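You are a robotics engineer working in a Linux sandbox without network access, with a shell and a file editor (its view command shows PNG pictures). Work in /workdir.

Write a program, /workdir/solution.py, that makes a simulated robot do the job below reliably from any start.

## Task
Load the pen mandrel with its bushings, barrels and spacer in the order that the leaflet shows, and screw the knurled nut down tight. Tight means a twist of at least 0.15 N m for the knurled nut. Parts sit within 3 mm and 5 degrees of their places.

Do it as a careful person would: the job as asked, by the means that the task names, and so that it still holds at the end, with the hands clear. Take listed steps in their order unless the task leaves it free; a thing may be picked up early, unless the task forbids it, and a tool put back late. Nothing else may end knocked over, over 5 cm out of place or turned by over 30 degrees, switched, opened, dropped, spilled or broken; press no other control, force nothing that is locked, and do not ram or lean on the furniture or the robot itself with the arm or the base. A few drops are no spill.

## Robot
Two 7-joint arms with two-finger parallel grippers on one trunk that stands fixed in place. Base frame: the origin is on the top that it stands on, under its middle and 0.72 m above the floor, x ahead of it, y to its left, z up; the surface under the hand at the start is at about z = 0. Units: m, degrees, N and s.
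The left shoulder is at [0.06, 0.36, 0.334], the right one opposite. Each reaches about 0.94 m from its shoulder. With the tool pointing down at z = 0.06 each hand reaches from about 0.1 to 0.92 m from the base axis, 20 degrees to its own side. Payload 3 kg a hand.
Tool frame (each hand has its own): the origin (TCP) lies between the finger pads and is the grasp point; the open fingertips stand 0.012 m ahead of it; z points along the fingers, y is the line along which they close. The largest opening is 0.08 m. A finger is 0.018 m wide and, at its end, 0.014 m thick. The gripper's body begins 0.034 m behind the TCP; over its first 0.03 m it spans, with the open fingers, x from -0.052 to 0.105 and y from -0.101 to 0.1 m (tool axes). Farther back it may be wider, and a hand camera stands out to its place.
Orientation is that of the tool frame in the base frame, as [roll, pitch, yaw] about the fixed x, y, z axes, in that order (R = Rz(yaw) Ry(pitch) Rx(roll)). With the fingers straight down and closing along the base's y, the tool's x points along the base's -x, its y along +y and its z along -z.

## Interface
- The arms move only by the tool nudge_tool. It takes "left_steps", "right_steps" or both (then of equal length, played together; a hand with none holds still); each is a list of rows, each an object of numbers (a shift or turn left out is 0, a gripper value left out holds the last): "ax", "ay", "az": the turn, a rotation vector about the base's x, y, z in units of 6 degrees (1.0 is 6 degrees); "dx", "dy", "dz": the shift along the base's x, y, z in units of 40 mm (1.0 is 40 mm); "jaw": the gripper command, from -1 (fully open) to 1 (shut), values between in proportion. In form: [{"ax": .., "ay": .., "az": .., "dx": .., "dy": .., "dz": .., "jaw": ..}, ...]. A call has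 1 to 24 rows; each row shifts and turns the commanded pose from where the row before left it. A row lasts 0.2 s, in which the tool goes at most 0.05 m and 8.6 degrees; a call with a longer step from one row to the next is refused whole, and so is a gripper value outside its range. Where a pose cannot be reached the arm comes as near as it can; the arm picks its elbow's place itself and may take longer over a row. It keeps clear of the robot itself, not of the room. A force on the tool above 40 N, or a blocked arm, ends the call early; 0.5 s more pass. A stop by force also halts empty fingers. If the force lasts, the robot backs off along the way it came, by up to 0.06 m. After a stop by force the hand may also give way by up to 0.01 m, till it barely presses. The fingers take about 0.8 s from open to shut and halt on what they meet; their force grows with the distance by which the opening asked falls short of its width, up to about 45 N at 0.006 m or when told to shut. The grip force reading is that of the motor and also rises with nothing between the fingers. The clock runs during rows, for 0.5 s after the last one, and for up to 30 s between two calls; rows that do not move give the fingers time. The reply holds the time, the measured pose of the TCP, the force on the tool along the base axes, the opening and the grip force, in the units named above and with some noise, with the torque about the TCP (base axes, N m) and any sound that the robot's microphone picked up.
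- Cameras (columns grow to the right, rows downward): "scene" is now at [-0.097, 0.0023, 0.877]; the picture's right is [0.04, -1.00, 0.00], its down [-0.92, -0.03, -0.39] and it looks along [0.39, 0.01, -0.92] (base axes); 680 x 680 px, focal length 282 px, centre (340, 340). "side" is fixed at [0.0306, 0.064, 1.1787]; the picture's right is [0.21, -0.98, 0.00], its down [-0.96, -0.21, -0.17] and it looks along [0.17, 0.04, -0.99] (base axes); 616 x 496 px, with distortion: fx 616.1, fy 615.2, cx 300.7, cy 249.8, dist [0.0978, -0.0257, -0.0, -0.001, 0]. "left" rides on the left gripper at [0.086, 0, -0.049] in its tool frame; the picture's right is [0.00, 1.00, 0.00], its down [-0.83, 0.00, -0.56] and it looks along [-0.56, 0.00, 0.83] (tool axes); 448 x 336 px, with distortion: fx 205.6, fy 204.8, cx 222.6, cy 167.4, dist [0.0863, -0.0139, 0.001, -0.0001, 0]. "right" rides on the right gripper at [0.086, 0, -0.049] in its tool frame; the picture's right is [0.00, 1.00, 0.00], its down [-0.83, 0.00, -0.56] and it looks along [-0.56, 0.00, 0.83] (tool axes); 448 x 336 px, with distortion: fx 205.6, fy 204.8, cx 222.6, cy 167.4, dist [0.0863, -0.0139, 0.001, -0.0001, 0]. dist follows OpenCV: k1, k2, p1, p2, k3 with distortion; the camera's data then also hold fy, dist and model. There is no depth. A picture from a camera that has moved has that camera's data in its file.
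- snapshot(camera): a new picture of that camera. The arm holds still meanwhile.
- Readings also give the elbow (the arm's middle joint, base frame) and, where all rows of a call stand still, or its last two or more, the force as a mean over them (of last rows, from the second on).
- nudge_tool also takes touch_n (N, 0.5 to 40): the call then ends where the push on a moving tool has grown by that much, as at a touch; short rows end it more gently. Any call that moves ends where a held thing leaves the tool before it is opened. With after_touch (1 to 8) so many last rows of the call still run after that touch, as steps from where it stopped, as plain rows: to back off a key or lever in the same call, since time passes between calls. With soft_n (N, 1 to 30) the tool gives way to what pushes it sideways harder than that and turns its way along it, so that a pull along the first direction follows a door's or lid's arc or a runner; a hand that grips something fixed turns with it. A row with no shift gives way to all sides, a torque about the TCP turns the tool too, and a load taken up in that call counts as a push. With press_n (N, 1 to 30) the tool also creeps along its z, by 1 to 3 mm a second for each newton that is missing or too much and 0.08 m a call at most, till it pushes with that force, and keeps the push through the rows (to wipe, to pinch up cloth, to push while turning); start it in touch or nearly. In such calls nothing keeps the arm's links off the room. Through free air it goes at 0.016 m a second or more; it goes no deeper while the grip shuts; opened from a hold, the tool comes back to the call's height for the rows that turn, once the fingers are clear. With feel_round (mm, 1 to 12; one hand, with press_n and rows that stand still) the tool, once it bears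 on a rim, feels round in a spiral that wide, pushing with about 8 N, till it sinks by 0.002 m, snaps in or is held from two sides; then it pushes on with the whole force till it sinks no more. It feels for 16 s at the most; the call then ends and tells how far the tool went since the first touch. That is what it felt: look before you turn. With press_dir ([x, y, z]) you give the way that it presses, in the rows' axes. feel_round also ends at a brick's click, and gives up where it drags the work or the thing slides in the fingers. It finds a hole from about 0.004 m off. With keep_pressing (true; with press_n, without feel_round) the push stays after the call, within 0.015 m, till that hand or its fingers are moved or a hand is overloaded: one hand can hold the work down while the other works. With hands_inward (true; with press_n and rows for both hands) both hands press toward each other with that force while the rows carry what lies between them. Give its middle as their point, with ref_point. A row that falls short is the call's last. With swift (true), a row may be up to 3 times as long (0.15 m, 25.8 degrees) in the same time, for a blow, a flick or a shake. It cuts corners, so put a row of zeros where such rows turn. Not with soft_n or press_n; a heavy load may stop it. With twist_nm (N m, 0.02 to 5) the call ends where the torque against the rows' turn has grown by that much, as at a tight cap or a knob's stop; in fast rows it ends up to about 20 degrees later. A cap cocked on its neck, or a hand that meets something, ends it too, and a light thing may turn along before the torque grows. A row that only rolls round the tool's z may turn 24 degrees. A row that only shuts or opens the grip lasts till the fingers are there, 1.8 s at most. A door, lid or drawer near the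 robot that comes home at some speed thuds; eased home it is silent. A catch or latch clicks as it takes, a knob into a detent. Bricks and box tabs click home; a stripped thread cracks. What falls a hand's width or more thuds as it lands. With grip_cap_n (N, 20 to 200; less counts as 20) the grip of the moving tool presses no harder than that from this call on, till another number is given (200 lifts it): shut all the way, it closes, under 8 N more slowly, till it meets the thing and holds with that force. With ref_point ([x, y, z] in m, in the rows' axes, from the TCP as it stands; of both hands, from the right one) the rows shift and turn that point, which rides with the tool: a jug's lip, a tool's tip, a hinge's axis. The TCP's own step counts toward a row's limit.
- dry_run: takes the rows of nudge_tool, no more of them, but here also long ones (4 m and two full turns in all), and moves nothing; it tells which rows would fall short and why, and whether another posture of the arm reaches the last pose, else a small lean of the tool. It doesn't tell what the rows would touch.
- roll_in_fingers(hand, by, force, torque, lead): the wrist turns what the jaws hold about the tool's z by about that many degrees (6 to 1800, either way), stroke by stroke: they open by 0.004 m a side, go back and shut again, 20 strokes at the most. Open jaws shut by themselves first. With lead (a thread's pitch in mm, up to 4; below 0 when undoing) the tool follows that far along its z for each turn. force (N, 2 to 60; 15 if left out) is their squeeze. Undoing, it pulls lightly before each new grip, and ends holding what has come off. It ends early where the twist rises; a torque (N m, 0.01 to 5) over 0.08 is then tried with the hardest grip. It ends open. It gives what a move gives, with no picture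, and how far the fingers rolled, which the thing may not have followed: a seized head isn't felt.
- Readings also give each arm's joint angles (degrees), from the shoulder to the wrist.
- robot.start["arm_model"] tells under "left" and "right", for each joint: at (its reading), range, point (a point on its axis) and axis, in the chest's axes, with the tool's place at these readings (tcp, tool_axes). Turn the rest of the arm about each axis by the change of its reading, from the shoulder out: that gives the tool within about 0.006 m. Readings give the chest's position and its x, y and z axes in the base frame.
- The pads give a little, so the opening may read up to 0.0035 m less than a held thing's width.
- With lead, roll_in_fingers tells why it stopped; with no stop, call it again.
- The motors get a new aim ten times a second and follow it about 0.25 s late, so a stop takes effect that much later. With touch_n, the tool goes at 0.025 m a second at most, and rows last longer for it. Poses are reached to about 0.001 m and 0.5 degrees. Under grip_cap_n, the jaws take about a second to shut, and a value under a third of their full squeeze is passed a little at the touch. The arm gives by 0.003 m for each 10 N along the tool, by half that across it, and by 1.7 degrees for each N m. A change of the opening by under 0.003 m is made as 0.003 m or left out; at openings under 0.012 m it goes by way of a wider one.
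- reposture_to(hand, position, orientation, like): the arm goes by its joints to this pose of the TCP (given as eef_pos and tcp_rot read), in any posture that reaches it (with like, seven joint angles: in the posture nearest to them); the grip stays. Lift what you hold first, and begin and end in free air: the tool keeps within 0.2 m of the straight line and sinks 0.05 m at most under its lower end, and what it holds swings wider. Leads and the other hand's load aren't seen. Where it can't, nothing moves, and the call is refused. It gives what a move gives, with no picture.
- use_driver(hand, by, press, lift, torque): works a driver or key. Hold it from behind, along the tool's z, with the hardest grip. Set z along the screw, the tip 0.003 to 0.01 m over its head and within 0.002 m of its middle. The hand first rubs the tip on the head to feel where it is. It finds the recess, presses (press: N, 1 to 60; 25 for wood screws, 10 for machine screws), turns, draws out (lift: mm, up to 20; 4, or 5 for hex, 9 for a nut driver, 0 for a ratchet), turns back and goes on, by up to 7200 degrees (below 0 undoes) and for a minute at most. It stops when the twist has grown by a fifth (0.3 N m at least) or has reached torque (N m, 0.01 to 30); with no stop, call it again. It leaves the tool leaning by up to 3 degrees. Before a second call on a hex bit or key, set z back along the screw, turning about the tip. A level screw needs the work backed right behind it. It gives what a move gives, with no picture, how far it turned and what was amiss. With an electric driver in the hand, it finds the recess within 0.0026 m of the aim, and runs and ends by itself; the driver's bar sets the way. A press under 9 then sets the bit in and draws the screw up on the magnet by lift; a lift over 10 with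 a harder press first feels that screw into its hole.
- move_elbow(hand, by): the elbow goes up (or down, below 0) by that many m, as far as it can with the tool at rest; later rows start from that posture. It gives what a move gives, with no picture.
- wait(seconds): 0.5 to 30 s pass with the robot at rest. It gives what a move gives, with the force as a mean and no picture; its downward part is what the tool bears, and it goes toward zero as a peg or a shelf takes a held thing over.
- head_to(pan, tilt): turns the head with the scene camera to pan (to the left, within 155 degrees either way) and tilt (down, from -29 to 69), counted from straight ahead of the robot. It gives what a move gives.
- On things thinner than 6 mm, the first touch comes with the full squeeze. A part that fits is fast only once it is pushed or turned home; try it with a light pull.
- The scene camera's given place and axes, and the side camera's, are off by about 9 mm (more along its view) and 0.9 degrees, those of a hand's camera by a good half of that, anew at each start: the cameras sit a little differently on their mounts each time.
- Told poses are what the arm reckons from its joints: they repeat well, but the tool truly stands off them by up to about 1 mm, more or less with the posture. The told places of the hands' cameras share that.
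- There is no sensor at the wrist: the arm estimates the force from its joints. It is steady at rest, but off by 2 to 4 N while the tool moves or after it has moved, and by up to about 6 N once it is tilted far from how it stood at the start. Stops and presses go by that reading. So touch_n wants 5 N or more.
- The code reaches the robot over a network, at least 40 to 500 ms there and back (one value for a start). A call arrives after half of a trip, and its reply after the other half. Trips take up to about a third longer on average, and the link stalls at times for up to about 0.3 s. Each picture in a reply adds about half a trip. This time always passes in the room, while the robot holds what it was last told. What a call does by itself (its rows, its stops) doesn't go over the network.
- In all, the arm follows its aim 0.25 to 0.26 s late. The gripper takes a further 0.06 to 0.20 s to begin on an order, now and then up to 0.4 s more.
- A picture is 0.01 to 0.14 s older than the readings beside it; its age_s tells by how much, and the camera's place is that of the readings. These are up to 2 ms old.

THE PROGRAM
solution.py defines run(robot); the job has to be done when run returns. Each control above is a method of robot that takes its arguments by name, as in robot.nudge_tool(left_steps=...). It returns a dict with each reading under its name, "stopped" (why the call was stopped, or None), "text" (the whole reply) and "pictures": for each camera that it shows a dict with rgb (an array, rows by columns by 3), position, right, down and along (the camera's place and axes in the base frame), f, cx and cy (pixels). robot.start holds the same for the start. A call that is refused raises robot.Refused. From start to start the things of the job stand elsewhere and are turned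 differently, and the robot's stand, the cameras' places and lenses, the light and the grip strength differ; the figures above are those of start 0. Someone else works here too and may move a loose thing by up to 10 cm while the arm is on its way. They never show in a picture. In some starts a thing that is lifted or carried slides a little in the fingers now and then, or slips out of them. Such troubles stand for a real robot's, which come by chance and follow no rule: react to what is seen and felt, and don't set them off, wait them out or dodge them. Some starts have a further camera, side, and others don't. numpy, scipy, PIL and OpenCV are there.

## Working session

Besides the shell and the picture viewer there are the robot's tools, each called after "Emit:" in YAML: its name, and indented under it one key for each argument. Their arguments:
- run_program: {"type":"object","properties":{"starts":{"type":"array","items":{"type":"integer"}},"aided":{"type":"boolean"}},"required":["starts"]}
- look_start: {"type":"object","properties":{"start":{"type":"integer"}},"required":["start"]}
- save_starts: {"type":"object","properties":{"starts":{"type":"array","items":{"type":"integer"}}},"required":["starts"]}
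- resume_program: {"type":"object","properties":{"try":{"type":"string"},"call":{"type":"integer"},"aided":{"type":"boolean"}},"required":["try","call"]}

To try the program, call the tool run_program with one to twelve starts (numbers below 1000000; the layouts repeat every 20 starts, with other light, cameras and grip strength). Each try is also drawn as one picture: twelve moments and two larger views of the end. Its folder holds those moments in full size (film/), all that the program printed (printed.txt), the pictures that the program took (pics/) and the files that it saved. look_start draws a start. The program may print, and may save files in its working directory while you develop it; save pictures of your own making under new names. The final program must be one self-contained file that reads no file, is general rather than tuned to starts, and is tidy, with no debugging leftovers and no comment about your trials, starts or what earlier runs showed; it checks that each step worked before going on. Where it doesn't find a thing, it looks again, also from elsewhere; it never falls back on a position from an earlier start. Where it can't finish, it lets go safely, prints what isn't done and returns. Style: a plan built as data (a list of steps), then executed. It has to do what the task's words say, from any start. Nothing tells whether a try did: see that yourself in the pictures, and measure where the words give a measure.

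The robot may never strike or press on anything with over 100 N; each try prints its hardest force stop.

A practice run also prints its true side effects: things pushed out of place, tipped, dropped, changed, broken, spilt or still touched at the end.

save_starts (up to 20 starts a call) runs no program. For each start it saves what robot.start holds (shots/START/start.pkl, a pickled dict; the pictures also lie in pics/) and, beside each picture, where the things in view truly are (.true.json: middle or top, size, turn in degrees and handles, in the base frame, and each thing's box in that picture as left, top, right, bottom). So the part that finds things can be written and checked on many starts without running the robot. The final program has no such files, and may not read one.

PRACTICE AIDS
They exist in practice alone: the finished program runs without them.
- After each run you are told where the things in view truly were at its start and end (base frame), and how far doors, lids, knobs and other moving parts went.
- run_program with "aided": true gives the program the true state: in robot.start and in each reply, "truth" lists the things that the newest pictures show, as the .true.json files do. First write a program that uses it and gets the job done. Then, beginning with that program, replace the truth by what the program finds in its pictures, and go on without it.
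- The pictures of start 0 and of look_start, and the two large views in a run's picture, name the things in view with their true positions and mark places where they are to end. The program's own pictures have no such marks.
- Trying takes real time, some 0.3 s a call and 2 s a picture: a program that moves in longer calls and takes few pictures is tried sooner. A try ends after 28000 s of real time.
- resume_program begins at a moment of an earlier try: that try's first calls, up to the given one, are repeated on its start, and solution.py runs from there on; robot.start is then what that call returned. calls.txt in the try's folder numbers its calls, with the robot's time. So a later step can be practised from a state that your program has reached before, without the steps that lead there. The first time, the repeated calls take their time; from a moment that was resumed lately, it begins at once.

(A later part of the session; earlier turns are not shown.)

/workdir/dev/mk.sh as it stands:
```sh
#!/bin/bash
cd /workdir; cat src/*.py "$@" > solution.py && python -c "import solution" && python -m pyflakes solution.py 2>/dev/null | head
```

```bash
cd /workdir && cat src/45_grasps.py; sed -n 1,250p src/50_job.py
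```

```text
# ------------------------------------------------------------------------------------------
# Grasps
# ------------------------------------------------------------------------------------------

def lowest_tcp(tilt):
    """The height of the TCP over a surface at which the fingertips just clear it."""
    return FINGERTIP * np.cos(np.radians(tilt)) + 0.009 * np.abs(np.sin(np.radians(tilt))) + 0.0015


@dataclass
class Grasps:
    """Ways to take a part: the hand's poses, and the tilt at which each would put it down again."""
    poses: np.ndarray
    merits: np.ndarray
    put_tilts: np.ndarray
    opening: float


def straight_grasps(part):
    """Grasps from straight above on a standing part, the only kind that goes on to the rod."""
    kind = part.kind
    yaws = part.yaw + np.arange(-450, 451, 90) if kind.square else np.arange(-360, 360, 10.0)
    depths = (0.012, 0.002) if kind.square else (kind.height - lowest_tcp(0),)
    poses = np.array([[*part.centre[:2], part.centre[2] + kind.height / 2 - depth, yaw, 0] for depth in depths for yaw in yaws])
    return Grasps(poses, -500 * (poses[:, 2] - poses[0, 2]), 0 * poses[:, 4], kind.width + 0.013)


def any_grasps(part):
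    """Grasps at any tilt; on a fallen part, those that can stand it up again are preferred."""
    kind, lying = part.kind, 0 < part.lean < 180
    if lying or kind.square:
        faces, skews = part.yaw + np.arange(-540, 541, 180 if lying else 90), (0, -12, 12, -24, 24)
    else:
        faces, skews = np.arange(-360, 360, 10.0), (0,)
    face, skew, tilt, aside = [values.ravel() for values in np.meshgrid(faces, skews, np.arange(-40, 61, 10.0), (0, -0.004, 0.004))]
    lean = part.lean * (np.cos(np.radians(face - part.yaw)) if lying else 1)
    period = 360 if kind.hub else 180
    lowest_put = -40 if kind.square else -30
    choices = np.stack([tilt - lean + turns * period for turns in (-1, 0, 1)])
    askew = np.abs(choices - np.clip(choices, lowest_put, 50))
    upright, askew = np.take_along_axis(choices, askew.argmin(0)[None], 0)[0], askew.min(0)
    put = np.clip(upright, lowest_put, 50)
    stands = askew <= 11
    useful = stands | ((part.lean == 180) & (np.abs(put - tilt) >= 80))
    top = part.axes[:, 2] * (np.sign(lean * (tilt - put)) if lying else np.ones_like(tilt))[:, None]
    places = part.centre + top * (kind.height / 2 - 0.008 if kind.square and not lying else 0.010 * kind.square)
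    places = places + heading(face) * aside[:, None]
    places[:, 2] = np.maximum(places[:, 2], part.floor + lowest_tcp(tilt) + 0.004 * (part.floor > 0.01))
    merits = -0.1 * np.abs(tilt) - 0.3 * np.abs(skew) - 1500 * np.abs(aside) - 35 * ~useful
    width = kind.width * (1.32 if kind.square else 1)
    return Grasps(np.c_[places, face + skew, tilt], merits, np.where(useful, put, tilt), width + 0.012)


class Hold:
    """A part as it sits in an arm's fingers: its centre and axes in the tool frame."""

    def __init__(self, arm, part):
        self.arm, self.kind = arm, part.kind
        self.centre = (part.centre - arm.position) @ arm.axes * [1, 0, 1]
        self.axes = arm.axes.T @ part.axes
        if part.kind.square or part.lean == 90:
            flat = np.abs(self.axes[1]).argmax()    # the pads bring one of its axes into line
            line = self.axes[:, flat] * np.sign(self.axes[1, flat])
            self.axes = Rotation.align_vectors([[0, 1, 0]], [line])[0].as_matrix() @ self.axes

    @property
    def lost(self):
        return self.arm.opening < self.kind.width / 2

    @property
    def tip(self):
        """The middle of the part's lower end."""
        return self.arm.position + self.arm.axes @ (self.centre - self.axes[:, 2] * self.kind.height / 2)

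    def let_fall(self):
        """The part as it would come to rest on the bench from here."""
        centre, axes = self.arm.position + self.arm.axes @ self.centre, self.arm.axes @ self.axes
        lean = 90 * round(np.degrees(np.arccos(np.clip(axes[2, 2], -1, 1))) / 90)
        ahead = axes[:, 2 if lean == 90 else 0]
        centre[2] = (self.kind.width if lean == 90 else self.kind.height) / 2
        return Part(self.kind, centre, np.degrees(np.arctan2(ahead[1], ahead[0])), lean * (lean == 90 or self.kind.hub > 0))

    def has_slid(self):
        """Look whether the part has slid in the fingers, and if so, take its new place there."""
        view = self.arm.look().study([], self.arm.bench)
        down = -view.tool[2] * [1, 0, 1]
        aside = np.cross(down, [0, 1, 0])

        def moved(slides):
            return (self.centre + slides[..., :1] * down + slides[..., 1:2] * aside,
                    turn([0, 1, 0], slides[..., 2]) @ self.axes)

        def score(slides):
            centres, axes = moved(slides)
            return (likeness(self.kind, view.tcp + centres @ view.tool.T, view.tool @ axes, [view], 0.0007)
                    - np.abs(slides) @ [3, 30, 0.004])

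        slide, self.score = search(score, [0.004, 0, 0], [0.001, 0.001, 5], [12, 2, 4], 2)
        self.slide = slide
        if np.hypot(*slide[:2]) < 0.0025 and abs(slide[2]) < 7:
            return False
        self.centre, self.axes = moved(slide)
        return True


# ------------------------------------------------------------------------------------------
# The job
# ------------------------------------------------------------------------------------------

ORDER = (STEEL, WALNUT, BRASS, MAPLE, STEEL, SPACER, NUT)       # as the leaflet shows it
LOWEST_AT_ROD = 0.160                                           # lower down, the rod meets the palm
CARRYING_PACE = 0.022                                           # metres a row
NEAR_LOOKS = ((0.15, 0.0), (0.35, 0.0), (0.35, 0.25), (0.18, 0.20))     # on the left, and mirrored
FAR_LOOKS = ((0.30, 0.45), (0.52, 0.42), (0.52, 0.20), (0.0, 0.16), (0.30, 0.65), (0.08, 0.58))
PECKS = [(0, 0)] + [(radius * np.cos(angle), radius * np.sin(angle)) for radius, count in ((0.0013, 6), (0.0026, 12))
                    for angle in np.arange(count) * 2 * np.pi / count]


class Job:
    def __init__(self, robot):
        self.link = Link(robot)
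        self.arms = [Arm(self.link, "left"), Arm(self.link, "right")]
        self.loader = None      # the arm that works at the rod
        self.at_rod = None      # its pose there
        self.foot = None        # [x, y, yaw] of the mandrel
        self.leaflet = None     # [x, y, yaw] of the leaflet's lower edge
        self.parts = []         # the loose parts
        self.loaded = []        # the kinds on the rod, from below
        self.held = None        # the part in the fingers
        self.views = []         # the views from which the cameras were calibrated
        self.aimed = None       # the arm and the pose of the reach under way
        self.failed = []        # the reaches that did not work

    # -- getting about ---------------------------------------------------------------------

    @property
    def rod(self):
        return self.foot * [1, 1, 0]

    @property
    def seat(self):
        return COLLAR_TOP + sum(kind.height for kind in self.loaded)

    def other(self, arm):
        return self.arms[arm is self.arms[0]]

    def facing(self, arm, points):
        outward = points[..., :2] - arm.chain.shoulder[:2]
        return np.degrees(np.arctan2(outward[..., 1], outward[..., 0]))

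    def mandrel(self, loaded):
        """The foot, the rod and the parts on it, as obstacles."""
        axes, seat = turn(UP, self.foot[2]), COLLAR_TOP
        shapes = [box(self.rod + FOOT[2] / 2 * UP, FOOT, axes), capsule(self.rod, self.rod + (COLLAR_TOP - 0.008) * UP, 0.009),
                  capsule(self.rod, self.rod + (ROD_TOP - 0.003) * UP, 0.004)]
        for kind in loaded:
            shapes.append(box(self.rod + (seat + kind.height / 2) * UP, [kind.width, kind.width, kind.height], axes))
            seat += kind.height
        return shapes

    def room(self, arm):
        """What this arm must keep clear of, but for the mandrel and the parts; the other arm is parked."""
        other = self.other(arm)
        return (CAMERA_POST + WALL_AND_SHELF + arm.chain.stand() + other.chain.stand()
                + other.chain.body(other.parked) + [leaflet_obstacle(self.leaflet)])

    def obstacles(self, arm, but=None):
        return self.room(arm) + self.mandrel(self.loaded) + [part.obstacle for part in self.parts if part is not but]

    def plan(self, arm, poses, merits, opening, obstacles, detour=True):
        """The best reach of an arm to one of these poses, from where it is or by way of its parking place."""
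        twist = np.abs(poses[:, 3] - self.facing(arm, poses))
        merits = merits - 0.01 * twist
        for failed_arm, pose in self.failed:
            merits = merits - 12 * (failed_arm is arm) * (np.abs(poses - pose) < [0.02, 0.02, 0.02, 25, 15]).all(1)
        usable = np.flatnonzero(twist < 205)
        poses, hovers = poses[usable], backed_off(poses[usable], np.maximum(poses[usable, 2], TRAVEL_HEIGHT))
        reaches = find_reaches(arm.chain, arm.joints, arm.pose, poses, hovers, merits[usable], opening, obstacles)[:1]
        if detour and arm.trail and not (reaches and reaches[0].merit > -10):
            reaches += [replace(reach, merit=reach.merit - 3, from_parking=True) for reach in
                        find_reaches(arm.chain, arm.parked, arm.parking, poses, hovers, merits[usable], opening, obstacles)]
        best = max(reaches, key=lambda reach: reach.merit, default=None)
        return best and replace(best, choice=usable[best.choice])

    def go(self, arm, reach):
        """Bring an arm to a reach's hover pose, with the other arm out of the way."""
        self.park(self.other(arm))
        if reach.from_parking:
            self.park(arm)
        self.aimed = arm, reach.pose
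        arm.travel(reach.hover, reach.posture, CARRYING_PACE if self.held else 0.04)

    def park(self, arm):
        """Bring an arm to its parking place, if need be by the way that it came."""
        while arm.trail:
            reach = self.plan(arm, arm.parking[None], 0, arm.opening, self.obstacles(arm), detour=False)
            if reach:
                arm.travel(arm.parking, arm.parked, CARRYING_PACE if self.held else 0.04)
                arm.trail.clear()
            else:
                arm.retrace()

    def park_both(self):
        for arm in self.arms:
            arm.travel(arm.parking, arm.parked)
            arm.trail.clear()

    # -- finding things --------------------------------------------------------------------

    def find_mandrel(self):
        for pan, tilt in ((0, 65), (20, 60), (-20, 60)):
            self.link.call("head_to", pan=pan, tilt=tilt)
            view = View(self.link.call("snapshot", camera="scene")["pictures"]["scene"])
            self.foot, self.leaflet = find_foot(view), find_leaflet([view])
            if self.foot is not None and self.leaflet is not None:
                self.loader = min(self.arms, key=lambda arm: abs(np.linalg.norm((self.rod - arm.chain.shoulder)[:2]) - 0.48))
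                return
        raise Trouble("the mandrel or the leaflet is not to be seen")

    def calibrate(self):
        """See the foot from several sides with each hand; this gives the cameras' mounts and the rod's place."""
        self.views = []
        for arm in (self.other(self.loader), self.loader):
            facing, views = self.facing(arm, self.rod), []
            for side, opening in ((-110, 0.08), (-20, 0.05), (70, 0.03), (160, 0.05)):
                poses = np.array([[*(self.rod + heading(facing) * out)[:2], TRAVEL_HEIGHT, facing + side + off, tilt]
                                  for out in (0, 0.04, 0.08) for off in range(-30, 31, 10) for tilt in (0, 10)])
                merits = (-100 * np.linalg.norm(poses[:, :2] - self.rod[:2], axis=1)
                          - 0.1 * np.abs(poses[:, 3] - facing - side) - 0.2 * poses[:, 4])
                reach = self.plan(arm, poses, merits, 0.08, grown(self.obstacles(arm), 0.015))
                if reach:
                    self.go(arm, reach)
                    arm.set_opening(opening)
                    views.append(arm.look())
            self.fit_mount(arm, views)
            views += self.scan(arm, NEAR_LOOKS)
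            self.fit_mount(arm, views)
            self.views += [(arm, view) for view in views]
        quarters = self.foot[2] + np.arange(-180, 181, 90)
        poses = np.array([[*self.rod[:2], LOWEST_AT_ROD, yaw, 0] for yaw in quarters])
        reach = self.plan(self.loader, poses, -0.04 * np.abs(quarters - facing), 0.04, self.room(self.loader))
        if reach is None:
            raise Trouble("no arm reaches the rod")
        self.at_rod = reach.pose

    def fit_mount(self, arm, views):
        """Fit an arm's camera to its views, and take the places of the foot and the leaflet from them."""
        fit = fit_camera(views, self.foot)
        if fit is None:
            raise Trouble(f"the {arm.side} hand's camera does not show the mandrel's foot well")
        arm.mount, self.foot = fit
        views = [view.remount(arm.mount) for view in views] + [view for _, view in self.views]
        leaflet = find_leaflet(views, self.leaflet, (0.006, 0.008, 2), (8, 13, 5))
        self.leaflet = self.leaflet if leaflet is None else leaflet

    def study(self, arm, view, more=()):
        arm.bench = view.study(self.room(arm) + self.mandrel(self.loaded) + list(more), arm.bench).bench
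        return view

    def look(self, arm):
        return self.study(arm, arm.look())

    def scan(self, arm, points):
        """Views of these points on the bench, mirrored to the arm's side, as far as it can give them."""
        views = []
        for x, y in points:
            poses = np.array([[x, y * np.sign(arm.chain.shoulder[1]), 0, yaw, tilt]
                              for yaw in range(-240, 241, 30) for tilt in (30, 20, 10, 0)], float)
            camera, along = tool_axes(poses) @ arm.camera_place, tool_axes(poses) @ arm.camera_axes[:, 2]
            poses[:, :3] += along * ((TRAVEL_HEIGHT + camera[:, 2:]) / along[:, 2:]) - camera
            reach = self.plan(arm, poses, 0.1 * poses[:, 4], 0.08, self.obstacles(arm))
            if reach:
                self.go(arm, reach)
                arm.set_opening(0.08)
                views.append(self.look(arm))
        return views

    def missing(self):
        """The kinds of the loose parts whose places are not known."""
        kinds = list(ORDER[len(self.loaded):])
        for part in self.parts:
            kinds.remove(part.kind)
        return kinds

    def update(self, views):
        """Bring the list of loose parts up to date with these views."""
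        self.parts = find_parts(views, grid([0.27, 0], [0.40, 0.75], 0.002, 0.01), ORDER[len(self.loaded):], self.parts)

    def look_closer(self, sightings):
        """Seek what is missing close beside the known parts, and on the mandrel's foot."""
        for on_foot in (False, True):
            if self.missing():
                for arm, view in sightings:
                    view.study(self.room(arm) + self.mandrel(self.loaded)[on_foot:] + [part.obstacle for part in self.parts], arm.bench)
                points = grid(self.rod, FOOT[:2] / 2, 0.002, FOOT[2] + 0.01) if on_foot else grid([0.27, 0], [0.40, 0.75], 0.002, 0.01)
                self.parts += find_parts([view for _, view in sightings], points, self.missing(), [])
        for arm, view in sightings:
            self.study(arm, view)

    def find_all(self):
        self.update([self.study(arm, view) for arm, view in self.views])
        self.look_closer(self.views)
        self.seek(lambda: not self.missing())

    def seek(self, found):
        """Look over the bench, ever farther afield, till what is sought is found."""
        sightings = []
        first = self.aimed[0] if self.aimed else self.loader
        for arm, points in ((first, NEAR_LOOKS), (self.other(first), NEAR_LOOKS), (self.other(first), FAR_LOOKS), (first, FAR_LOOKS)):
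            if found():
                return
            sightings += [(arm, view) for view in self.scan(arm, points)]
            self.update([view for _, view in sightings])
            self.look_closer(sightings)
        if not found():
            raise Trouble(f"not to be seen: {', '.join(kind.name for kind in self.missing())}")

    def follow(self, part, views):
        """The part as these views show it, if it is still there."""
        self.update(views)
        for seen in self.parts:
            if seen.kind is part.kind and seen.lean == part.lean and np.linalg.norm(seen.centre - part.centre) < 0.007:
                if part.lean != 90 or abs(wrap(seen.yaw - part.yaw, 360 if part.kind.hub else 180)) < 30:
                    return seen
        raise Trouble(f"the {part.kind.name} is not as it was last seen")

    # -- handling parts --------------------------------------------------------------------

    def check_way_down(self, arm, pose, opening, part):
        postures, spare = arm.chain.track(arm.joints, between(arm.pose, pose, np.linspace(0, 1, 9)[1:]))
        if spare.min() < -5 or clearance(*arm.chain.spheres(postures, opening), self.obstacles(arm, part)).min() < 0:
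            raise Trouble(f"the way down to the {part.kind.name} is not free")

    def pick(self, arm, part, reach, opening):
        """Take a part, looking at it on the way down, and lift it."""
        self.go(arm, reach)
        arm.set_opening(opening)
        pose, views = reach.pose.copy(), []
        for gap in (0.09, 0.035, None):
            views.append(self.look(arm))
            seen = self.follow(part, views)
            pose[:2] += (seen.centre - part.centre)[:2]
            pose[3] += wrap(seen.yaw - part.yaw, 90) if part.kind.square or part.lean == 90 else 0
            part = seen
            self.check_way_down(arm, pose, opening, part)
            if gap:
                guard = dict(touch_n=12) if reach.clearance < 0.012 else {}
                arm.move(backed_off(pose, max(pose[2], 2 * part.centre[2] - part.floor) + gap), **guard)
        arm.move(pose, pace=0.01, touch_n=12)
        arm.set_opening(0)
        self.parts.remove(part)
        if abs(arm.opening - part.kind.width + 0.001) > 0.002:
            arm.set_opening(opening)
```

```bash
cd /workdir && sed -n 250,470p src/50_job.py; cat dev/log.py dev/sim.py dev/feas3.py dev/data.py dev/show.py
```

```text
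            arm.set_opening(opening)
            raise Trouble(f"what the fingers shut on is not the {part.kind.name}")
        self.held = Hold(arm, part)
        arm.move(backed_off(pose, TRAVEL_HEIGHT), pace=CARRYING_PACE)

    def check_hold(self):
        if self.held.lost or self.held.has_slid():
            raise Trouble(f"the {self.held.kind.name} has moved in the fingers")

    def free_spots(self, arm):
        """Places on the bench with much room round them, where the loading hand works easily; the best first."""
        spots = grid([0.3, self.rod[1] / 2], [0.18, 0.3], 0.02).reshape(-1, 3)
        tall = self.room(self.loader) + self.mandrel(self.loaded)
        gap = np.min([distance(spots + height * UP, tall) for height in (0.02, 0.06, 0.11, 0.2)], axis=0)
        gap = np.minimum(gap, distance(spots + 0.01 * UP, [part.obstacle for part in self.parts]) * 1.8)
        merit = np.minimum(gap, 0.13)
        for worker in {arm, self.loader}:
            off = np.abs(np.linalg.norm((spots - worker.chain.shoulder)[:, :2], axis=1) - 0.46)
            merit -= np.maximum(off - 0.08, 0) + 0.02 * off
        chosen = []
        while len(chosen) < 6:
            chosen.append(spots[merit.argmax()])
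            merit[np.linalg.norm(spots - chosen[-1], axis=1) < 0.05] = -np.inf
        return chosen

    def put_down(self, tilt):
        """Put what the hand holds on a free spot, with the tool at this tilt."""
        hold, arm = self.held, self.held.arm

        def resting(spot, yaw):
            pose = np.array([*spot, yaw, tilt])
            centre, axes = tool_axes(pose) @ hold.centre, tool_axes(pose) @ hold.axes
            pose[:2] -= centre[:2]
            pose[2] = max(hold.kind.underside(axes[:, 2]) - centre[2], lowest_tcp(tilt) - 0.0005)
            return pose

        spots, yaws = self.free_spots(arm), np.arange(-330, 331, 15.0)
        poses = np.array([resting(spot, yaw) for spot in spots for yaw in yaws])
        merits = -3.0 * np.repeat(np.arange(len(spots)), len(yaws))
        reach = self.plan(arm, poses, merits, hold.kind.width + 0.013, grown(self.obstacles(arm), 0.005))
        if reach is None:
            raise Trouble(f"there is no free spot for the {hold.kind.name}")
        self.go(arm, reach)
        arm.move(backed_off(reach.pose, reach.pose[2] + 0.035), pace=CARRYING_PACE)
        hold.has_slid()
        pose = resting(spots[reach.choice // len(yaws)], reach.pose[3])
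        arm.try_move(pose, pace=0.005, touch_n=8)
        self.let_go()
        self.parts.append(hold.let_fall())
        arm.move(backed_off(pose, pose[2] + 0.06), pace=0.02)
        views = [self.look(arm)]
        arm.move(reach.hover)
        self.update(views + [self.look(arm)])

    def let_go(self):
        self.held.arm.set_opening(self.held.kind.width + 0.013)
        self.held = None

    def move_aside(self, part):
        """Put a part upright where the loading hand can take it from above; tells whether a hand reached it."""
        grasps = any_grasps(part)
        options = [(self.plan(arm, grasps.poses, grasps.merits, grasps.opening, self.obstacles(arm, part)), arm) for arm in self.arms]
        options = [(reach.merit + 3 * (arm is self.loader), reach, arm) for reach, arm in options if reach]
        if options:
            _, reach, arm = max(options, key=lambda option: option[0])
            self.pick(arm, part, reach, grasps.opening)
            self.put_down(grasps.put_tilts[reach.choice])
        return bool(options)

    def straight_reach(self, part, obstacles):
        """The loading hand's reach to take a part for the rod, if it has one with room to spare."""
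        if part.lean or part.floor > 0.01:
            return None
        grasps = straight_grasps(part)
        reach = self.plan(self.loader, grasps.poses, grasps.merits, grasps.opening, obstacles)
        return reach if reach and reach.clearance > 0.007 and reach.merit > -22 else None

    def make_room(self):
        """Move parts away from the rod that would be hard to take once it is loaded."""
        for kind in KINDS:
            for part in [part for part in self.parts if part.kind is kind]:
                stack = ORDER[:len(ORDER) - 1 - ORDER[::-1].index(kind)]
                if part in self.parts and np.linalg.norm((part.centre - self.rod)[:2]) < 0.11:
                    if not self.straight_reach(part, self.room(self.loader) + self.mandrel(stack)):
                        self.move_aside(part)

    def fetch(self, kind):
        """Bring a part of this kind over the rod, upright in the loading hand."""
        for _ in range(5):
            self.seek(lambda: any(part.kind is kind for part in self.parts))
            parts = [part for part in self.parts if part.kind is kind]
            options = [(self.straight_reach(part, self.obstacles(self.loader, part)), part) for part in parts]
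            reach, part = max(options, key=lambda option: option[0].merit if option[0] else -np.inf)
            if reach:
                self.pick(self.loader, part, reach, kind.width + 0.013)
                self.check_hold()
                self.go_to_rod()
                self.check_hold()
                return
            neighbours = [other for other in self.parts if other is not part and np.linalg.norm(other.centre - part.centre) < 0.1]
            neighbours.sort(key=lambda other: np.linalg.norm(other.centre - part.centre))
            if not any(self.move_aside(other) for other in parts + neighbours):
                raise Trouble(f"neither hand reaches the {kind.name}")
        raise Trouble(f"the {kind.name} could not be brought within reach")

    # -- at the rod ------------------------------------------------------------------------

    def go_to_rod(self):
        reach = self.plan(self.loader, self.at_rod[None], 0, 0.04, self.room(self.loader))
        if reach is None:
            raise Trouble("the way to the rod is not free")
        self.go(self.loader, reach)

    def aim_at_rod(self, target):
        """Bring the held part's lower end just over the rod's top, always from above, which takes up the joints' play."""
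        for _ in range(4):
            miss = (target - self.held.tip) * [1, 1, 0]
            drop = self.held.tip[2] - (ROD_TOP + 0.004)
            if np.linalg.norm(miss) < 0.0003 and abs(drop) < 0.0015:
                break
            lift = max(0.010 - drop, 0.0)
            stopped = self.loader.shift([lift * UP, miss] + [-(lift + drop) / 4 * UP] * 4, touch_n=12)
            if stopped:
                raise Trouble(f"the {self.held.kind.name} did not get over the rod: {stopped}")

    def thread_on(self):
        """Feel the held part on to the rod."""
        for offset in PECKS:
            self.aim_at_rod(self.rod + self.loader.axes[:, :2] @ offset)
            self.loader.sink(0.010, pace=0.002, touch_n=10)
            self.check_hold()
            if self.held.tip[2] < ROD_TOP - 0.004:
                return
        raise Trouble(f"the {self.held.kind.name} does not go on to the rod")

    def view_stack(self):
        """A view from the side of the place on the rod where the next part belongs."""
        arm = self.loader
        yaws = self.at_rod[3] + np.arange(-120, 121, 30)
        poses = np.array([[*(self.rod + 0.075 * heading(yaw))[:2], max(self.seat + 0.06, 0.11), yaw, 0] for yaw in yaws])
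        reach = self.plan(arm, poses, -0.03 * np.abs(yaws - self.at_rod[3]), 0.05, self.obstacles(arm))
        if reach is None:
            raise Trouble("there is no room to look at the rod")
        self.go(arm, reach)
        arm.move(reach.pose)
        view = self.look(arm)
        arm.move(reach.hover)
        return view

    def load(self, kind):
        arm = self.loader
        self.fetch(kind)
        self.thread_on()
        arm.sink(min(self.held.tip[2] - self.seat + 0.002, arm.position[2] - LOWEST_AT_ROD), pace=0.005, touch_n=12)
        print("   seat gap", self.held.tip[2] - self.seat)
        self.let_go()
        arm.move(backed_off(self.at_rod, TRAVEL_HEIGHT))
        self.view_stack()
        self.loaded.append(kind)

    def screw_down(self, kind):
        self.view_stack()
        self.fetch(kind)
        print("CHECKPOINT", repr(dict(foot=self.foot.tolist(), leaflet=self.leaflet.tolist(), at_rod=self.at_rod.tolist(), side=self.loader.side,
              mount=self.loader.mount.tolist(), bench=self.loader.bench.tolist(), centre=self.held.centre.tolist(), axes=self.held.axes.tolist(),
              camera_place=self.loader.camera_place.tolist(), camera_axes=self.loader.camera_axes.tolist())))

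    def recover(self):
        """Get the hands up and empty after a trouble, and look what has become of things."""
        arm = self.aimed[0] if self.aimed else None
        if arm is None:
            return
        self.link.call("wait", seconds=2)
        if self.held and self.held.lost:
            self.let_go()
        elif not self.held:
            self.failed.append(self.aimed)
        if arm.position[2] < TRAVEL_HEIGHT - 0.005:
            arm.move(backed_off(arm.pose, TRAVEL_HEIGHT), pace=CARRYING_PACE)
        if self.held:
            self.put_down(arm.pose[4])
        elif arm.bench is not None:
            self.update([self.look(arm)])


PLAN = [
    ("park the arms", Job.park_both),
    ("find the mandrel and the leaflet", Job.find_mandrel),
    ("calibrate the hands' cameras", Job.calibrate),
    ("find the parts", Job.find_all),
    ("make room round the rod", Job.make_room),
    *[(f"load the {kind.name}", Job.load, kind) for kind in ORDER[:-1]],
    ("screw the nut down", Job.screw_down, NUT),
]


def run(robot):
    job = Job(robot)
    for title, action, *arguments in PLAN:
        print("STEP", title)
        for attempt in range(8):
            try:
                if attempt:
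                    job.recover()
                action(job, *arguments)
                break
            except Trouble as trouble:
                print("TROUBLE", trouble)
        else:
            print("not done:", title)
            return


# ---- development wrapper -------------------------------------------------------------------
import time, pickle, sys, os
np.set_printoptions(precision=4,suppress=True,linewidth=200)
DEV=dict(views=[],n=0,t0=time.time())
def _things(r):
    t=r.get('truth') or []
    return t['things'] if isinstance(t,dict) else t
def _short(r):
    return ' | '.join(l for l in r['text'].split('\n') if not l.startswith(('left','right','chest','head','clock','truth')))[:500]
_call=Link.call
def call(self,control,**a):
    r=_call(self,control,**a); h=a.get('hand') or ('left' if 'left_steps' in a else 'right'); DEV['n']+=1; DEV['last']=r
    if control not in('snapshot','dry_run'):
        f=sys._getframe(1); who=[]
        while f and len(who)<9: who.append(f.f_code.co_name); f=f.f_back
        who=[w for w in who if w in Job.__dict__][:1]
        print('  %3d'%DEV['n'],control[:4],h[0],*who,*['%s=%s'%(k,v) for k,v in a.items() if k in('touch_n','press_n','twist_nm','by')],np.round(np.array(r[h+'_eef_pos'])*1e3,1).tolist(),r[h+'_tcp_rot'],'F',r[h+'_contact_force'],'Tz',r[h+'_torque'][2],'w',r[h+'_gripper_width'],'t',r['clock'],_short(r))
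    return r
Link.call=call
_look=Arm.look
def look(self):
    v=_look(self); v.truth=_things(DEV['last']); f=sys._getframe(1); job=DEV['job']
    pic=DEV['last']['pictures'][self.side]
    DEV['views'].append(dict(n=DEV['n'],who=f.f_code.co_name,side=self.side,pic={k:x for k,x in pic.items() if k!='rgb'},png=cv2.imencode('.png',pic['rgb'])[1],tcp=v.tcp,opening=v.opening,camera_place=self.camera_place,camera_axes=self.camera_axes,mount=self.mount.copy(),truth=v.truth,
        held=job.held and job.held.kind.name,loaded=[k.name for k in job.loaded],joints={a.side:a.joints for a in job.arms},foot=job.foot,leaflet=job.leaflet))
    if job.held and v.truth:
        t=[x for x in v.truth if job.held.kind.name in x['name'] and np.linalg.norm(np.array(x['centre'])-v.tcp)<.05]
        if t: print('      HELD',t[0]['centre'],t[0]['yaw'],t[0]['tilt'],'off model mm',np.round((np.array(t[0]['centre'])-v.tcp)@v.tool*1e3-job.held.centre*1e3,1))
    return v
Arm.look=look
_init=Job.__init__
def init(self,robot): _init(self,robot); DEV['job']=self
Job.__init__=init
_plan=Job.plan
def plan(self,arm,poses,*a,**k):
    t=time.time(); r=_plan(self,arm,poses,*a,**k)
    print('      plan',arm.side,sys._getframe(1).f_code.co_name,len(poses),r and (r.pose.round(3).tolist(),'gap %.0f merit %.0f'%(r.clearance*1e3,r.merit)),'%.1fs'%(time.time()-t)); return r
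Job.plan=plan
_run=run
def run(robot):
    DEV.update(views=[],n=0,t0=time.time())
    try: _run(robot)
    finally:
        pickle.dump(dict(views=DEV['views'],start={k:v for k,v in robot.start.items() if k not in('pictures',)}),open('views.pkl','wb')); print('real s',int(time.time()-DEV['t0']))
from data import *
class FakeRobot:
    class Refused(Exception): pass
    def __init__(s,n): s.start=pickle.load(open(f'/workdir/shots/{n}/start.pkl','rb'))
def put(job,arm,joints):
    tcp,tool,_,_=arm.chain.forward(np.array(joints,float)); r=dict(job.link.readings)
    r[arm.side+'_eef_pos']=tcp; r[arm.side+'_tcp_rot']=Rotation.from_matrix(tool).as_euler('xyz',degrees=True); r[arm.side+'_joint angles']=joints
    job.link.readings=r; arm.last_yaw=joints[0]+joints[2]-joints[6]; arm.last_yaw=arm.pose[3]
import sys,pickle,json,time
exec(open('src/00_head.py').read()+open('src/10_geom.py').read())
np.set_printoptions(precision=3,suppress=True,linewidth=170)
K=[STEEL,WALNUT,BRASS,MAPLE,STEEL,SPACER,NUT]
for s,i in [(2,3),(5,1),(14,0),(16,0),(16,3),(0,3),(9,4),(18,2),(30,5),(11,3),(11,6),(6,4)]:
    d=pickle.load(open(f'shots/{s}/start.pkl','rb')); T=json.load(open(f'shots/{s}/pics/000_scene.true.json'))['things']
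    M=np.array({4:[.2,.1],5:[.2,.1],1:[.2,0],3:[.2,0],14:[.2,0],15:[.2,-.05]}.get(s%20,[.25,.15]))
    C={h:Chain(d['arm_model'][h],np.array(d['chest position'])) for h in ('left','right')}
    park={'left':np.array([.36,.48,.38,20,0]),'right':np.array([.36,-.48,.38,-20,0])}; Q={}
    for h,sg in (('left',1),('right',-1)):
        Q[h]=C[h].track(np.array([26*sg,-55,-37*sg,148,-30*sg,82,27.*sg]),np.tile(park[h],(6,1)))[0][-1]
    L=[x for x in T if 'leaflet' in x['name']]; L=L[0] if L else dict(centre=[.594,.052 if s==0 else .26,0],yaw=-93)
    Rl=turn(UP,L['yaw']+90); edge=np.r_[L['centre'][:2],0]-Rl[:,0]*.0965; Rf=Rl@turn([0,1,0],27)
    fixed=CAMERA_POST+WALL_AND_SHELF+C['left'].stand()+C['right'].stand()+[box(edge+Rf@[.03,0,.1485],[.06,.42,.297],Rf,.005),box([*M,.009],FOOT),capsule([*M,0],[*M,.185],.004)]
    k=K[i]; p=T[i]['centre']
    obs=fixed+[box(T[j]['centre'],[K[j].width]*2+[K[j].height],turn(UP,T[j]['yaw'])) for j in range(i+1,7)]
    print('==',s,k.name,p,T[i]['yaw'],M)
    for h,o in (('left','right'),('right','left')):
        c=C[h]; az=np.degrees(np.arctan2(p[1]-c.shoulder[1],p[0]-c.shoulder[0]))
        yaws=(T[i]['yaw']+np.arange(-360,540,90)[:,None]+[-25,-12,0,12,25]).ravel() if k.square else np.arange(-360,360,10.)
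        yaws=yaws[abs(yaws-az)<205]; tilts=np.arange(-60,61,10)
        Y,Tl=[a.ravel() for a in np.meshgrid(yaws,tilts)]
        z=np.maximum(k.height-.004,.012*np.cos(np.radians(Tl))+.009*abs(np.sin(np.radians(Tl)))+.0015)
        G=np.c_[p[0]+0*Y,p[1]+0*Y,z,Y,Tl]; op=k.width+.013
        hand=gripper_spheres(op); cen=G[:,None,:3]+hand[:,:3]@np.swapaxes(tool_axes(G),-1,-2); room=clearance(cen,hand[:,3],obs)
        out=[]
        for name,H in (('axis',backed_off(G,TRAVEL_HEIGHT)),('vert',raised(G,TRAVEL_HEIGHT-z)),('half',(backed_off(G,TRAVEL_HEIGHT)+raised(G,TRAVEL_HEIGHT-z))/2)):
            r=find_reaches(c,Q[h],park[h],G,H,-.05*abs(Tl),op,obs+C[o].body(Q[o]))
            out.append(name+' '+(' '.join('%d@%d,%d'%(x.clearance*1e3,x.pose[3],x.pose[4]) for x in r[:2]) if r else '-'))
        print('  ',h,'room max %.1f n>3: %d'%(room.max()*1e3,(room>.003).sum()),' | '.join(out),flush=True)
import sys,pickle,glob,types,time
sys.path.insert(0,'/workdir/dev')
exec(''.join(open(f).read() for f in sorted(glob.glob('/workdir/src/*.py'))))
from show import mont
np.set_printoptions(precision=3,suppress=True,linewidth=190)
def load_run(name):
    d=pickle.load(open(f'/workdir/runs/{name}/views.pkl','rb')); out=[]
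    for r in d['views']:
        pic=dict(r['pic'],rgb=cv2.imdecode(r['png'],1))
        arm=types.SimpleNamespace(position=r['tcp'],camera_axes=r['camera_axes'],camera_place=r['camera_place'],opening=r['opening'],mount=r['mount'])
        v=View(pic,arm); v.r=r; v.side=r['side']; v.n=r['n']; v.who=r['who']; v.truth=r['truth']; out.append(v)
    return d['start'],out
def true_parts(things,low=.035):
    out=[]
    for t in things:
        k=[k for k in KINDS if k.name in t['name']]
        if k and t['centre'][2]<low: out.append(Part(k[0],np.array(t['centre']),t['yaw'],float(t['tilt'])))
    return out
def crop(v,p,half=.02,size=150):
    c=v.project(p); d=(p-v.place)@v.axes[:,2]; s=half*v.focal[0]/d
    M=np.array([[2*s/size,0,c[0]-s],[0,2*s/size,c[1]-s]])
    return cv2.warpAffine(v.rgb,M,(size,size),flags=cv2.INTER_CUBIC|cv2.WARP_INVERSE_MAP).clip(0,255).astype(np.uint8)[:,:,::-1].copy(),M
RUNS=['008_start0','008_start1']+['009_start%d'%s for s in (2,3,6,8,11,13,15,19)]
import sys,glob,cv2,numpy as np
def mont(ims,cols,out):
    h=max(i.shape[0] for i in ims); w=max(i.shape[1] for i in ims)
    ims=[cv2.copyMakeBorder(i,0,h-i.shape[0],0,w-i.shape[1],0) for i in ims]
    while len(ims)%cols: ims.append(ims[0]*0)
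    cv2.imwrite(out,np.vstack([np.hstack(ims[i:i+cols]) for i in range(0,len(ims),cols)]))
if __name__=='__main__':
    ims=[]
    for f in sys.argv[2:]:
        im=cv2.imread(f); cv2.putText(im,f.split('/')[-1][:-4],(5,18),0,.6,(0,0,255),2); ims.append(im)
    mont(ims,int(sys.argv[1]),'dev/m0.png')
```

```bash
cd /workdir && dev/mk.sh dev/log.py; wc -l solution.py
```

```text
1485 solution.py
```

Emit:
run_program:
  starts: [0,1]
  aided: true

```text
start 0: the program crashed; ended at 51 s after 34 calls; force stops 0; side effects: none; picture: runs/010_start0/film.png
truly, at the start (base frame, m): steel bushing middle [0.161, 0.152, 0.007], turned -148.0 degrees; long walnut barrel middle [0.128, -0.167, 0.027], turned 45.0 degrees; brass bushing middle [0.317, 0.338, 0.006], turned -6.0 degrees; short maple barrel middle [0.124, 0.26, 0.021], turned -130.0 degrees; steel bushing middle [0.334, 0.101, 0.007], turned -31.0 degrees; mandrel spacer middle [0.325, -0.069, 0.006], turned 131.0 degrees; knurled nut middle [0.174, -0.065, 0.007], turned -161.0 degrees; ash turning square middle [0.655, -0.07, 0.62], turned -85.0 degrees
truly, at the end (base frame, m): steel bushing middle [0.161, 0.152, 0.007], turned -148.0 degrees; long walnut barrel middle [0.128, -0.167, 0.027], turned 45.0 degrees; brass bushing middle [0.317, 0.338, 0.006], turned -6.0 degrees; short maple barrel middle [0.124, 0.26, 0.021], turned -130.0 degrees; steel bushing middle [0.334, 0.101, 0.007], turned -31.0 degrees; mandrel spacer middle [0.325, -0.069, 0.006], turned 131.0 degrees; knurled nut middle [0.174, -0.065, 0.007], turned -161.0 degrees; pen mandrel leaflet middle [0.594, 0.052, 0.133], turned -93.0 degrees
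 go [162.0, -21.2, 255.1] [180.0, -30.0, 120.0] F [-0.1, 2.7, -1.4] Tz -0.04 w 0.05 t 37.1 
   22 repo l go [162.0, -21.1, 255.2] [180.0, -30.0, 120.1] F [-1.4, 2.9, -1.6] Tz -0.07 w 0.05 t 38.5 
   23 nudg l scan [162.1, -21.1, 255.1] [180.0, -30.0, 120.1] F [-1.2, 3.1, -1.4] Tz -0.06 w 0.08 t 39.7 
      plan left scan 68 ([0.362, -0.021, 0.255, -60.0, 30.0], 'gap 45 merit 3') 0.3s
   25 nudg l go [362.4, -20.4, 255.1] [180.0, -30.0, 120.1] F [-1.4, 1.2, -1.3] Tz -0.16 w 0.08 t 42.3 
   26 repo l go [362.1, -20.9, 255.1] [-180.0, -30.0, 120.2] F [-0.8, 1.7, -1.7] Tz -0.14 w 0.08 t 43.3 
   27 nudg l scan [362.2, -21.5, 255.2] [-180.0, -30.0, 120.1] F [-1.5, 1.6, -1.0] Tz -0.13 w 0.08 t 44.1 
      plan left scan 68 ([0.362, 0.229, 0.255, -60.0, 30.0], 'gap 71 merit 3') 0.3s
   29 nudg l go [362.3, 229.0, 254.8] [180.0, -29.9, 120.1] F [-1.1, 1.5, -1.6] Tz -0.26 w 0.08 t 47.0 
   30 nudg l scan [362.4, 228.6, 254.8] [-180.0, -30.0, 120.1] F [-1.0, 1.9, -1.3] Tz -0.24 w 0.08 t 47.8 
      plan left scan 68 ([0.192, 0.179, 0.255, -60.0, 30.0], 'gap 74 merit 3') 0.2s
   32 nudg l go [192.5, 178.8, 254.7] [179.9, -29.9, 120.1] F [-3.1, 0.7, -2.2] Tz -0.19 w 0.08 t 50.2 
   33 nudg l scan [192.7, 178.8, 254.7] [180.0, -30.0, 120.1] F [-3.3, 0.2, -2.2] Tz -0.2 w 0.08 t 51.1 
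      plan right calibrate 42 None 0.1s
      plan right calibrate 42 None 0.1s
      plan right calibrate 42 None 0.1s
      plan right calibrate 42 None 0.1s
real s 39
Traceback (most recent call last):
  File "solution.py", line 1483, in run
    try: _run(robot)
         ~~~~^^^^^^^
  File "solution.py", line 1433, in run
    action(job, *arguments)
    ~~~~~~^^^^^^^^^^^^^^^^^
  File "solution.py", line 1111, in calibrate
    self.fit_mount(arm, views)
    ~~~~~~~~~~~~~~^^^^^^^^^^^^
  File "solution.py", line 1124, in fit_mount
    fit = fit_camera(views, self.foot)
  File "solution.py", line 515, in fit_camera
    mount = np.r_[search(pads_stand_out, np.zeros(3), [0.002] * 3, [8] * 3)[0], 0, 0, 0]
                  ~~~~~~^^^^^^^^^^^^^^^^^^^^^^^^^^^^^^^^^^^^^^^^^^^^^^^^^^^
  File "solution.py", line 402, in search
    scores = np.concatenate([score(batch) for batch in np.array_split(trials, 1 + len(trials) // 500)])
ValueError: zero-dimensional arrays cannot be concatenated

start 1: the program ran to its end; ended at 281 s after 147 calls; force stops 0; side effects: none; picture: runs/010_start1/film.png
truly, at the start (base frame, m): steel bushing middle [0.221, 0.095, 0.007], turned 120.0 degrees; long walnut barrel middle [0.252, -0.184, 0.027], turned -16.0 degrees; brass bushing middle [0.207, -0.113, 0.006], turned -118.0 degrees; short maple barrel middle [0.149, 0.195, 0.021], turned 140.0 degrees; steel bushing middle [0.322, -0.18, 0.007], turned -118.0 degrees; mandrel spacer middle [0.144, -0.18, 0.006], turned 37.0 degrees; knurled nut middle [0.305, -0.219, 0.007], turned 180.0 degrees; ash turning square middle [0.605, -0.22, 0.62], turned -85.0 degrees; cherry turning square middle [0.605, 0.03, 0.62], turned -94.0 degrees; oak turning square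 middle [0.605, -0.05, 0.62], turned -91.0 degrees; cedar turning square middle [0.605, -0.14, 0.62], turned -88.0 degrees; pen mandrel leaflet middle [0.571, -0.113, 0.133], turned -91.0 degrees
truly, at the end (base frame, m): steel bushing middle [0.221, 0.095, 0.007], turned 120.0 degrees; long walnut barrel middle [0.252, -0.184, 0.027], turned -16.0 degrees; brass bushing middle [0.207, -0.113, 0.006], turned -118.0 degrees; short maple barrel middle [0.149, 0.195, 0.021], turned 140.0 degrees; steel bushing middle [0.2, 0.0, 0.041], turned -62.0 degrees; mandrel spacer middle [0.144, -0.18, 0.006], turned 37.0 degrees; knurled nut middle [0.305, -0.219, 0.007], turned 180.0 degrees; ash turning square middle [0.605, -0.22, 0.62], turned -85.0 degrees; pen mandrel leaflet middle [0.571, -0.113, 0.133], turned -91.0 degrees; cedar turning square middle [0.605, -0.14, 0.62], turned -88.0 degrees; oak turning square middle [0.605, -0.05, 0.62], turned -91.0 degrees
 [179.8, -0.2, 69.8] F [-0.7, 0.7, 4.1] Tz -0.02 w 0.0262 t 239.5 
  130 repo l go [220.4, 95.8, 254.9] [179.8, -0.2, 69.9] F [-0.7, -0.2, 2.7] Tz -0.05 w 0.0262 t 240.9 
  131 repo l go [220.3, 95.7, 255.0] [179.8, -0.1, 69.9] F [-2.2, 1.5, 2.1] Tz 0.02 w 0.0262 t 242.4 
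  132 nudg l pick [220.3, 95.7, 255.1] [179.8, -0.1, 69.9] F [-2.0, 1.4, 2.1] Tz -0.01 w 0.0262 t 243.3 
TROUBLE the way down to the steel bushing is not free
  134 wait r recover [379.7, -499.8, 379.9] [-179.9, 0.2, 155.9] F [0.1, -0.5, 0.4] Tz 0.22 w 0.0799 t 247.0 
      plan left straight_reach 72 ([0.221, 0.095, 0.014, 40.0, 0.0], 'gap 9 merit -17') 0.6s
  136 nudg l go [220.4, 95.5, 254.9] [-179.8, -0.1, -139.9] F [0.6, -0.6, 2.0] Tz -0.03 w 0.0262 t 253.9 
  137 repo l go [220.7, 95.4, 255.0] [-179.8, 0.0, -140.1] F [-0.7, 1.8, 2.7] Tz 0.01 w 0.0262 t 255.4 
  138 nudg l pick [220.8, 95.5, 255.0] [-179.8, 0.0, -140.1] F [-0.6, 1.8, 2.8] Tz 0.02 w 0.0262 t 256.3 
TROUBLE the way down to the steel bushing is not free
  140 wait r recover [379.7, -499.8, 379.9] [-179.9, 0.2, 155.9] F [-0.2, -0.7, 0.4] Tz 0.22 w 0.0799 t 259.8 
      plan left straight_reach 72 ([0.22, 0.095, 0.014, -250.0, 0.0], 'gap 19 merit -24') 0.5s
      plan left move_aside 2376 ([0.22, 0.095, 0.016, 50.0, 20.0], 'gap 15 merit -13') 2.2s
      plan right move_aside 2376 ([0.22, 0.095, 0.016, 110.0, 20.0], 'gap 21 merit -6') 1.1s
      plan left park 1 None 0.0s
  142 repo l park [220.9, 95.1, 255.2] [-179.8, -0.1, -140.0] F [-2.4, 1.0, 2.0] Tz 0.05 w 0.0262 t 265.9 
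  143 nudg l park [220.9, 95.5, 255.0] [-179.9, -0.2, 70.0] F [0.0, 1.1, 1.9] Tz 0.07 w 0.0262 t 271.1 
      plan left park 1 ([0.38, 0.5, 0.38, 24.0, 0.0], 'gap 96 merit -0') 0.1s
  144 nudg l park [380.7, 499.4, 380.0] [179.9, 0.3, -155.9] F [-1.2, 0.3, 1.4] Tz -0.02 w 0.0262 t 276.1 
  145 repo l park [380.0, 499.7, 379.5] [179.9, 0.3, -156.0] F [-3.3, 0.8, 2.8] Tz 0.01 w 0.0262 t 277.5 
  146 repo l park [380.0, 500.6, 379.3] [179.9, 0.1, -156.1] F [-1.7, 1.3, 2.7] Tz -0.02 w 0.0262 t 279.0 
  147 nudg r go [451.9, -302.7, 339.0] [-179.8, -6.6, -160.2] F [0.0, -1.5, -0.2] Tz 0.12 w 0.0799 t 281.4 the right wrist leant on something, up to 25 N | stops so far: 1 | stopped in row 9 (right hand): the arm was blocked; the commanded pose is now the measured one
TROUBLE the right hand did not get where it was sent: stopped in row 9 (right hand): the arm was blocked; the commanded pose is now the measured one
not done: load the steel bushing
real s 205
```

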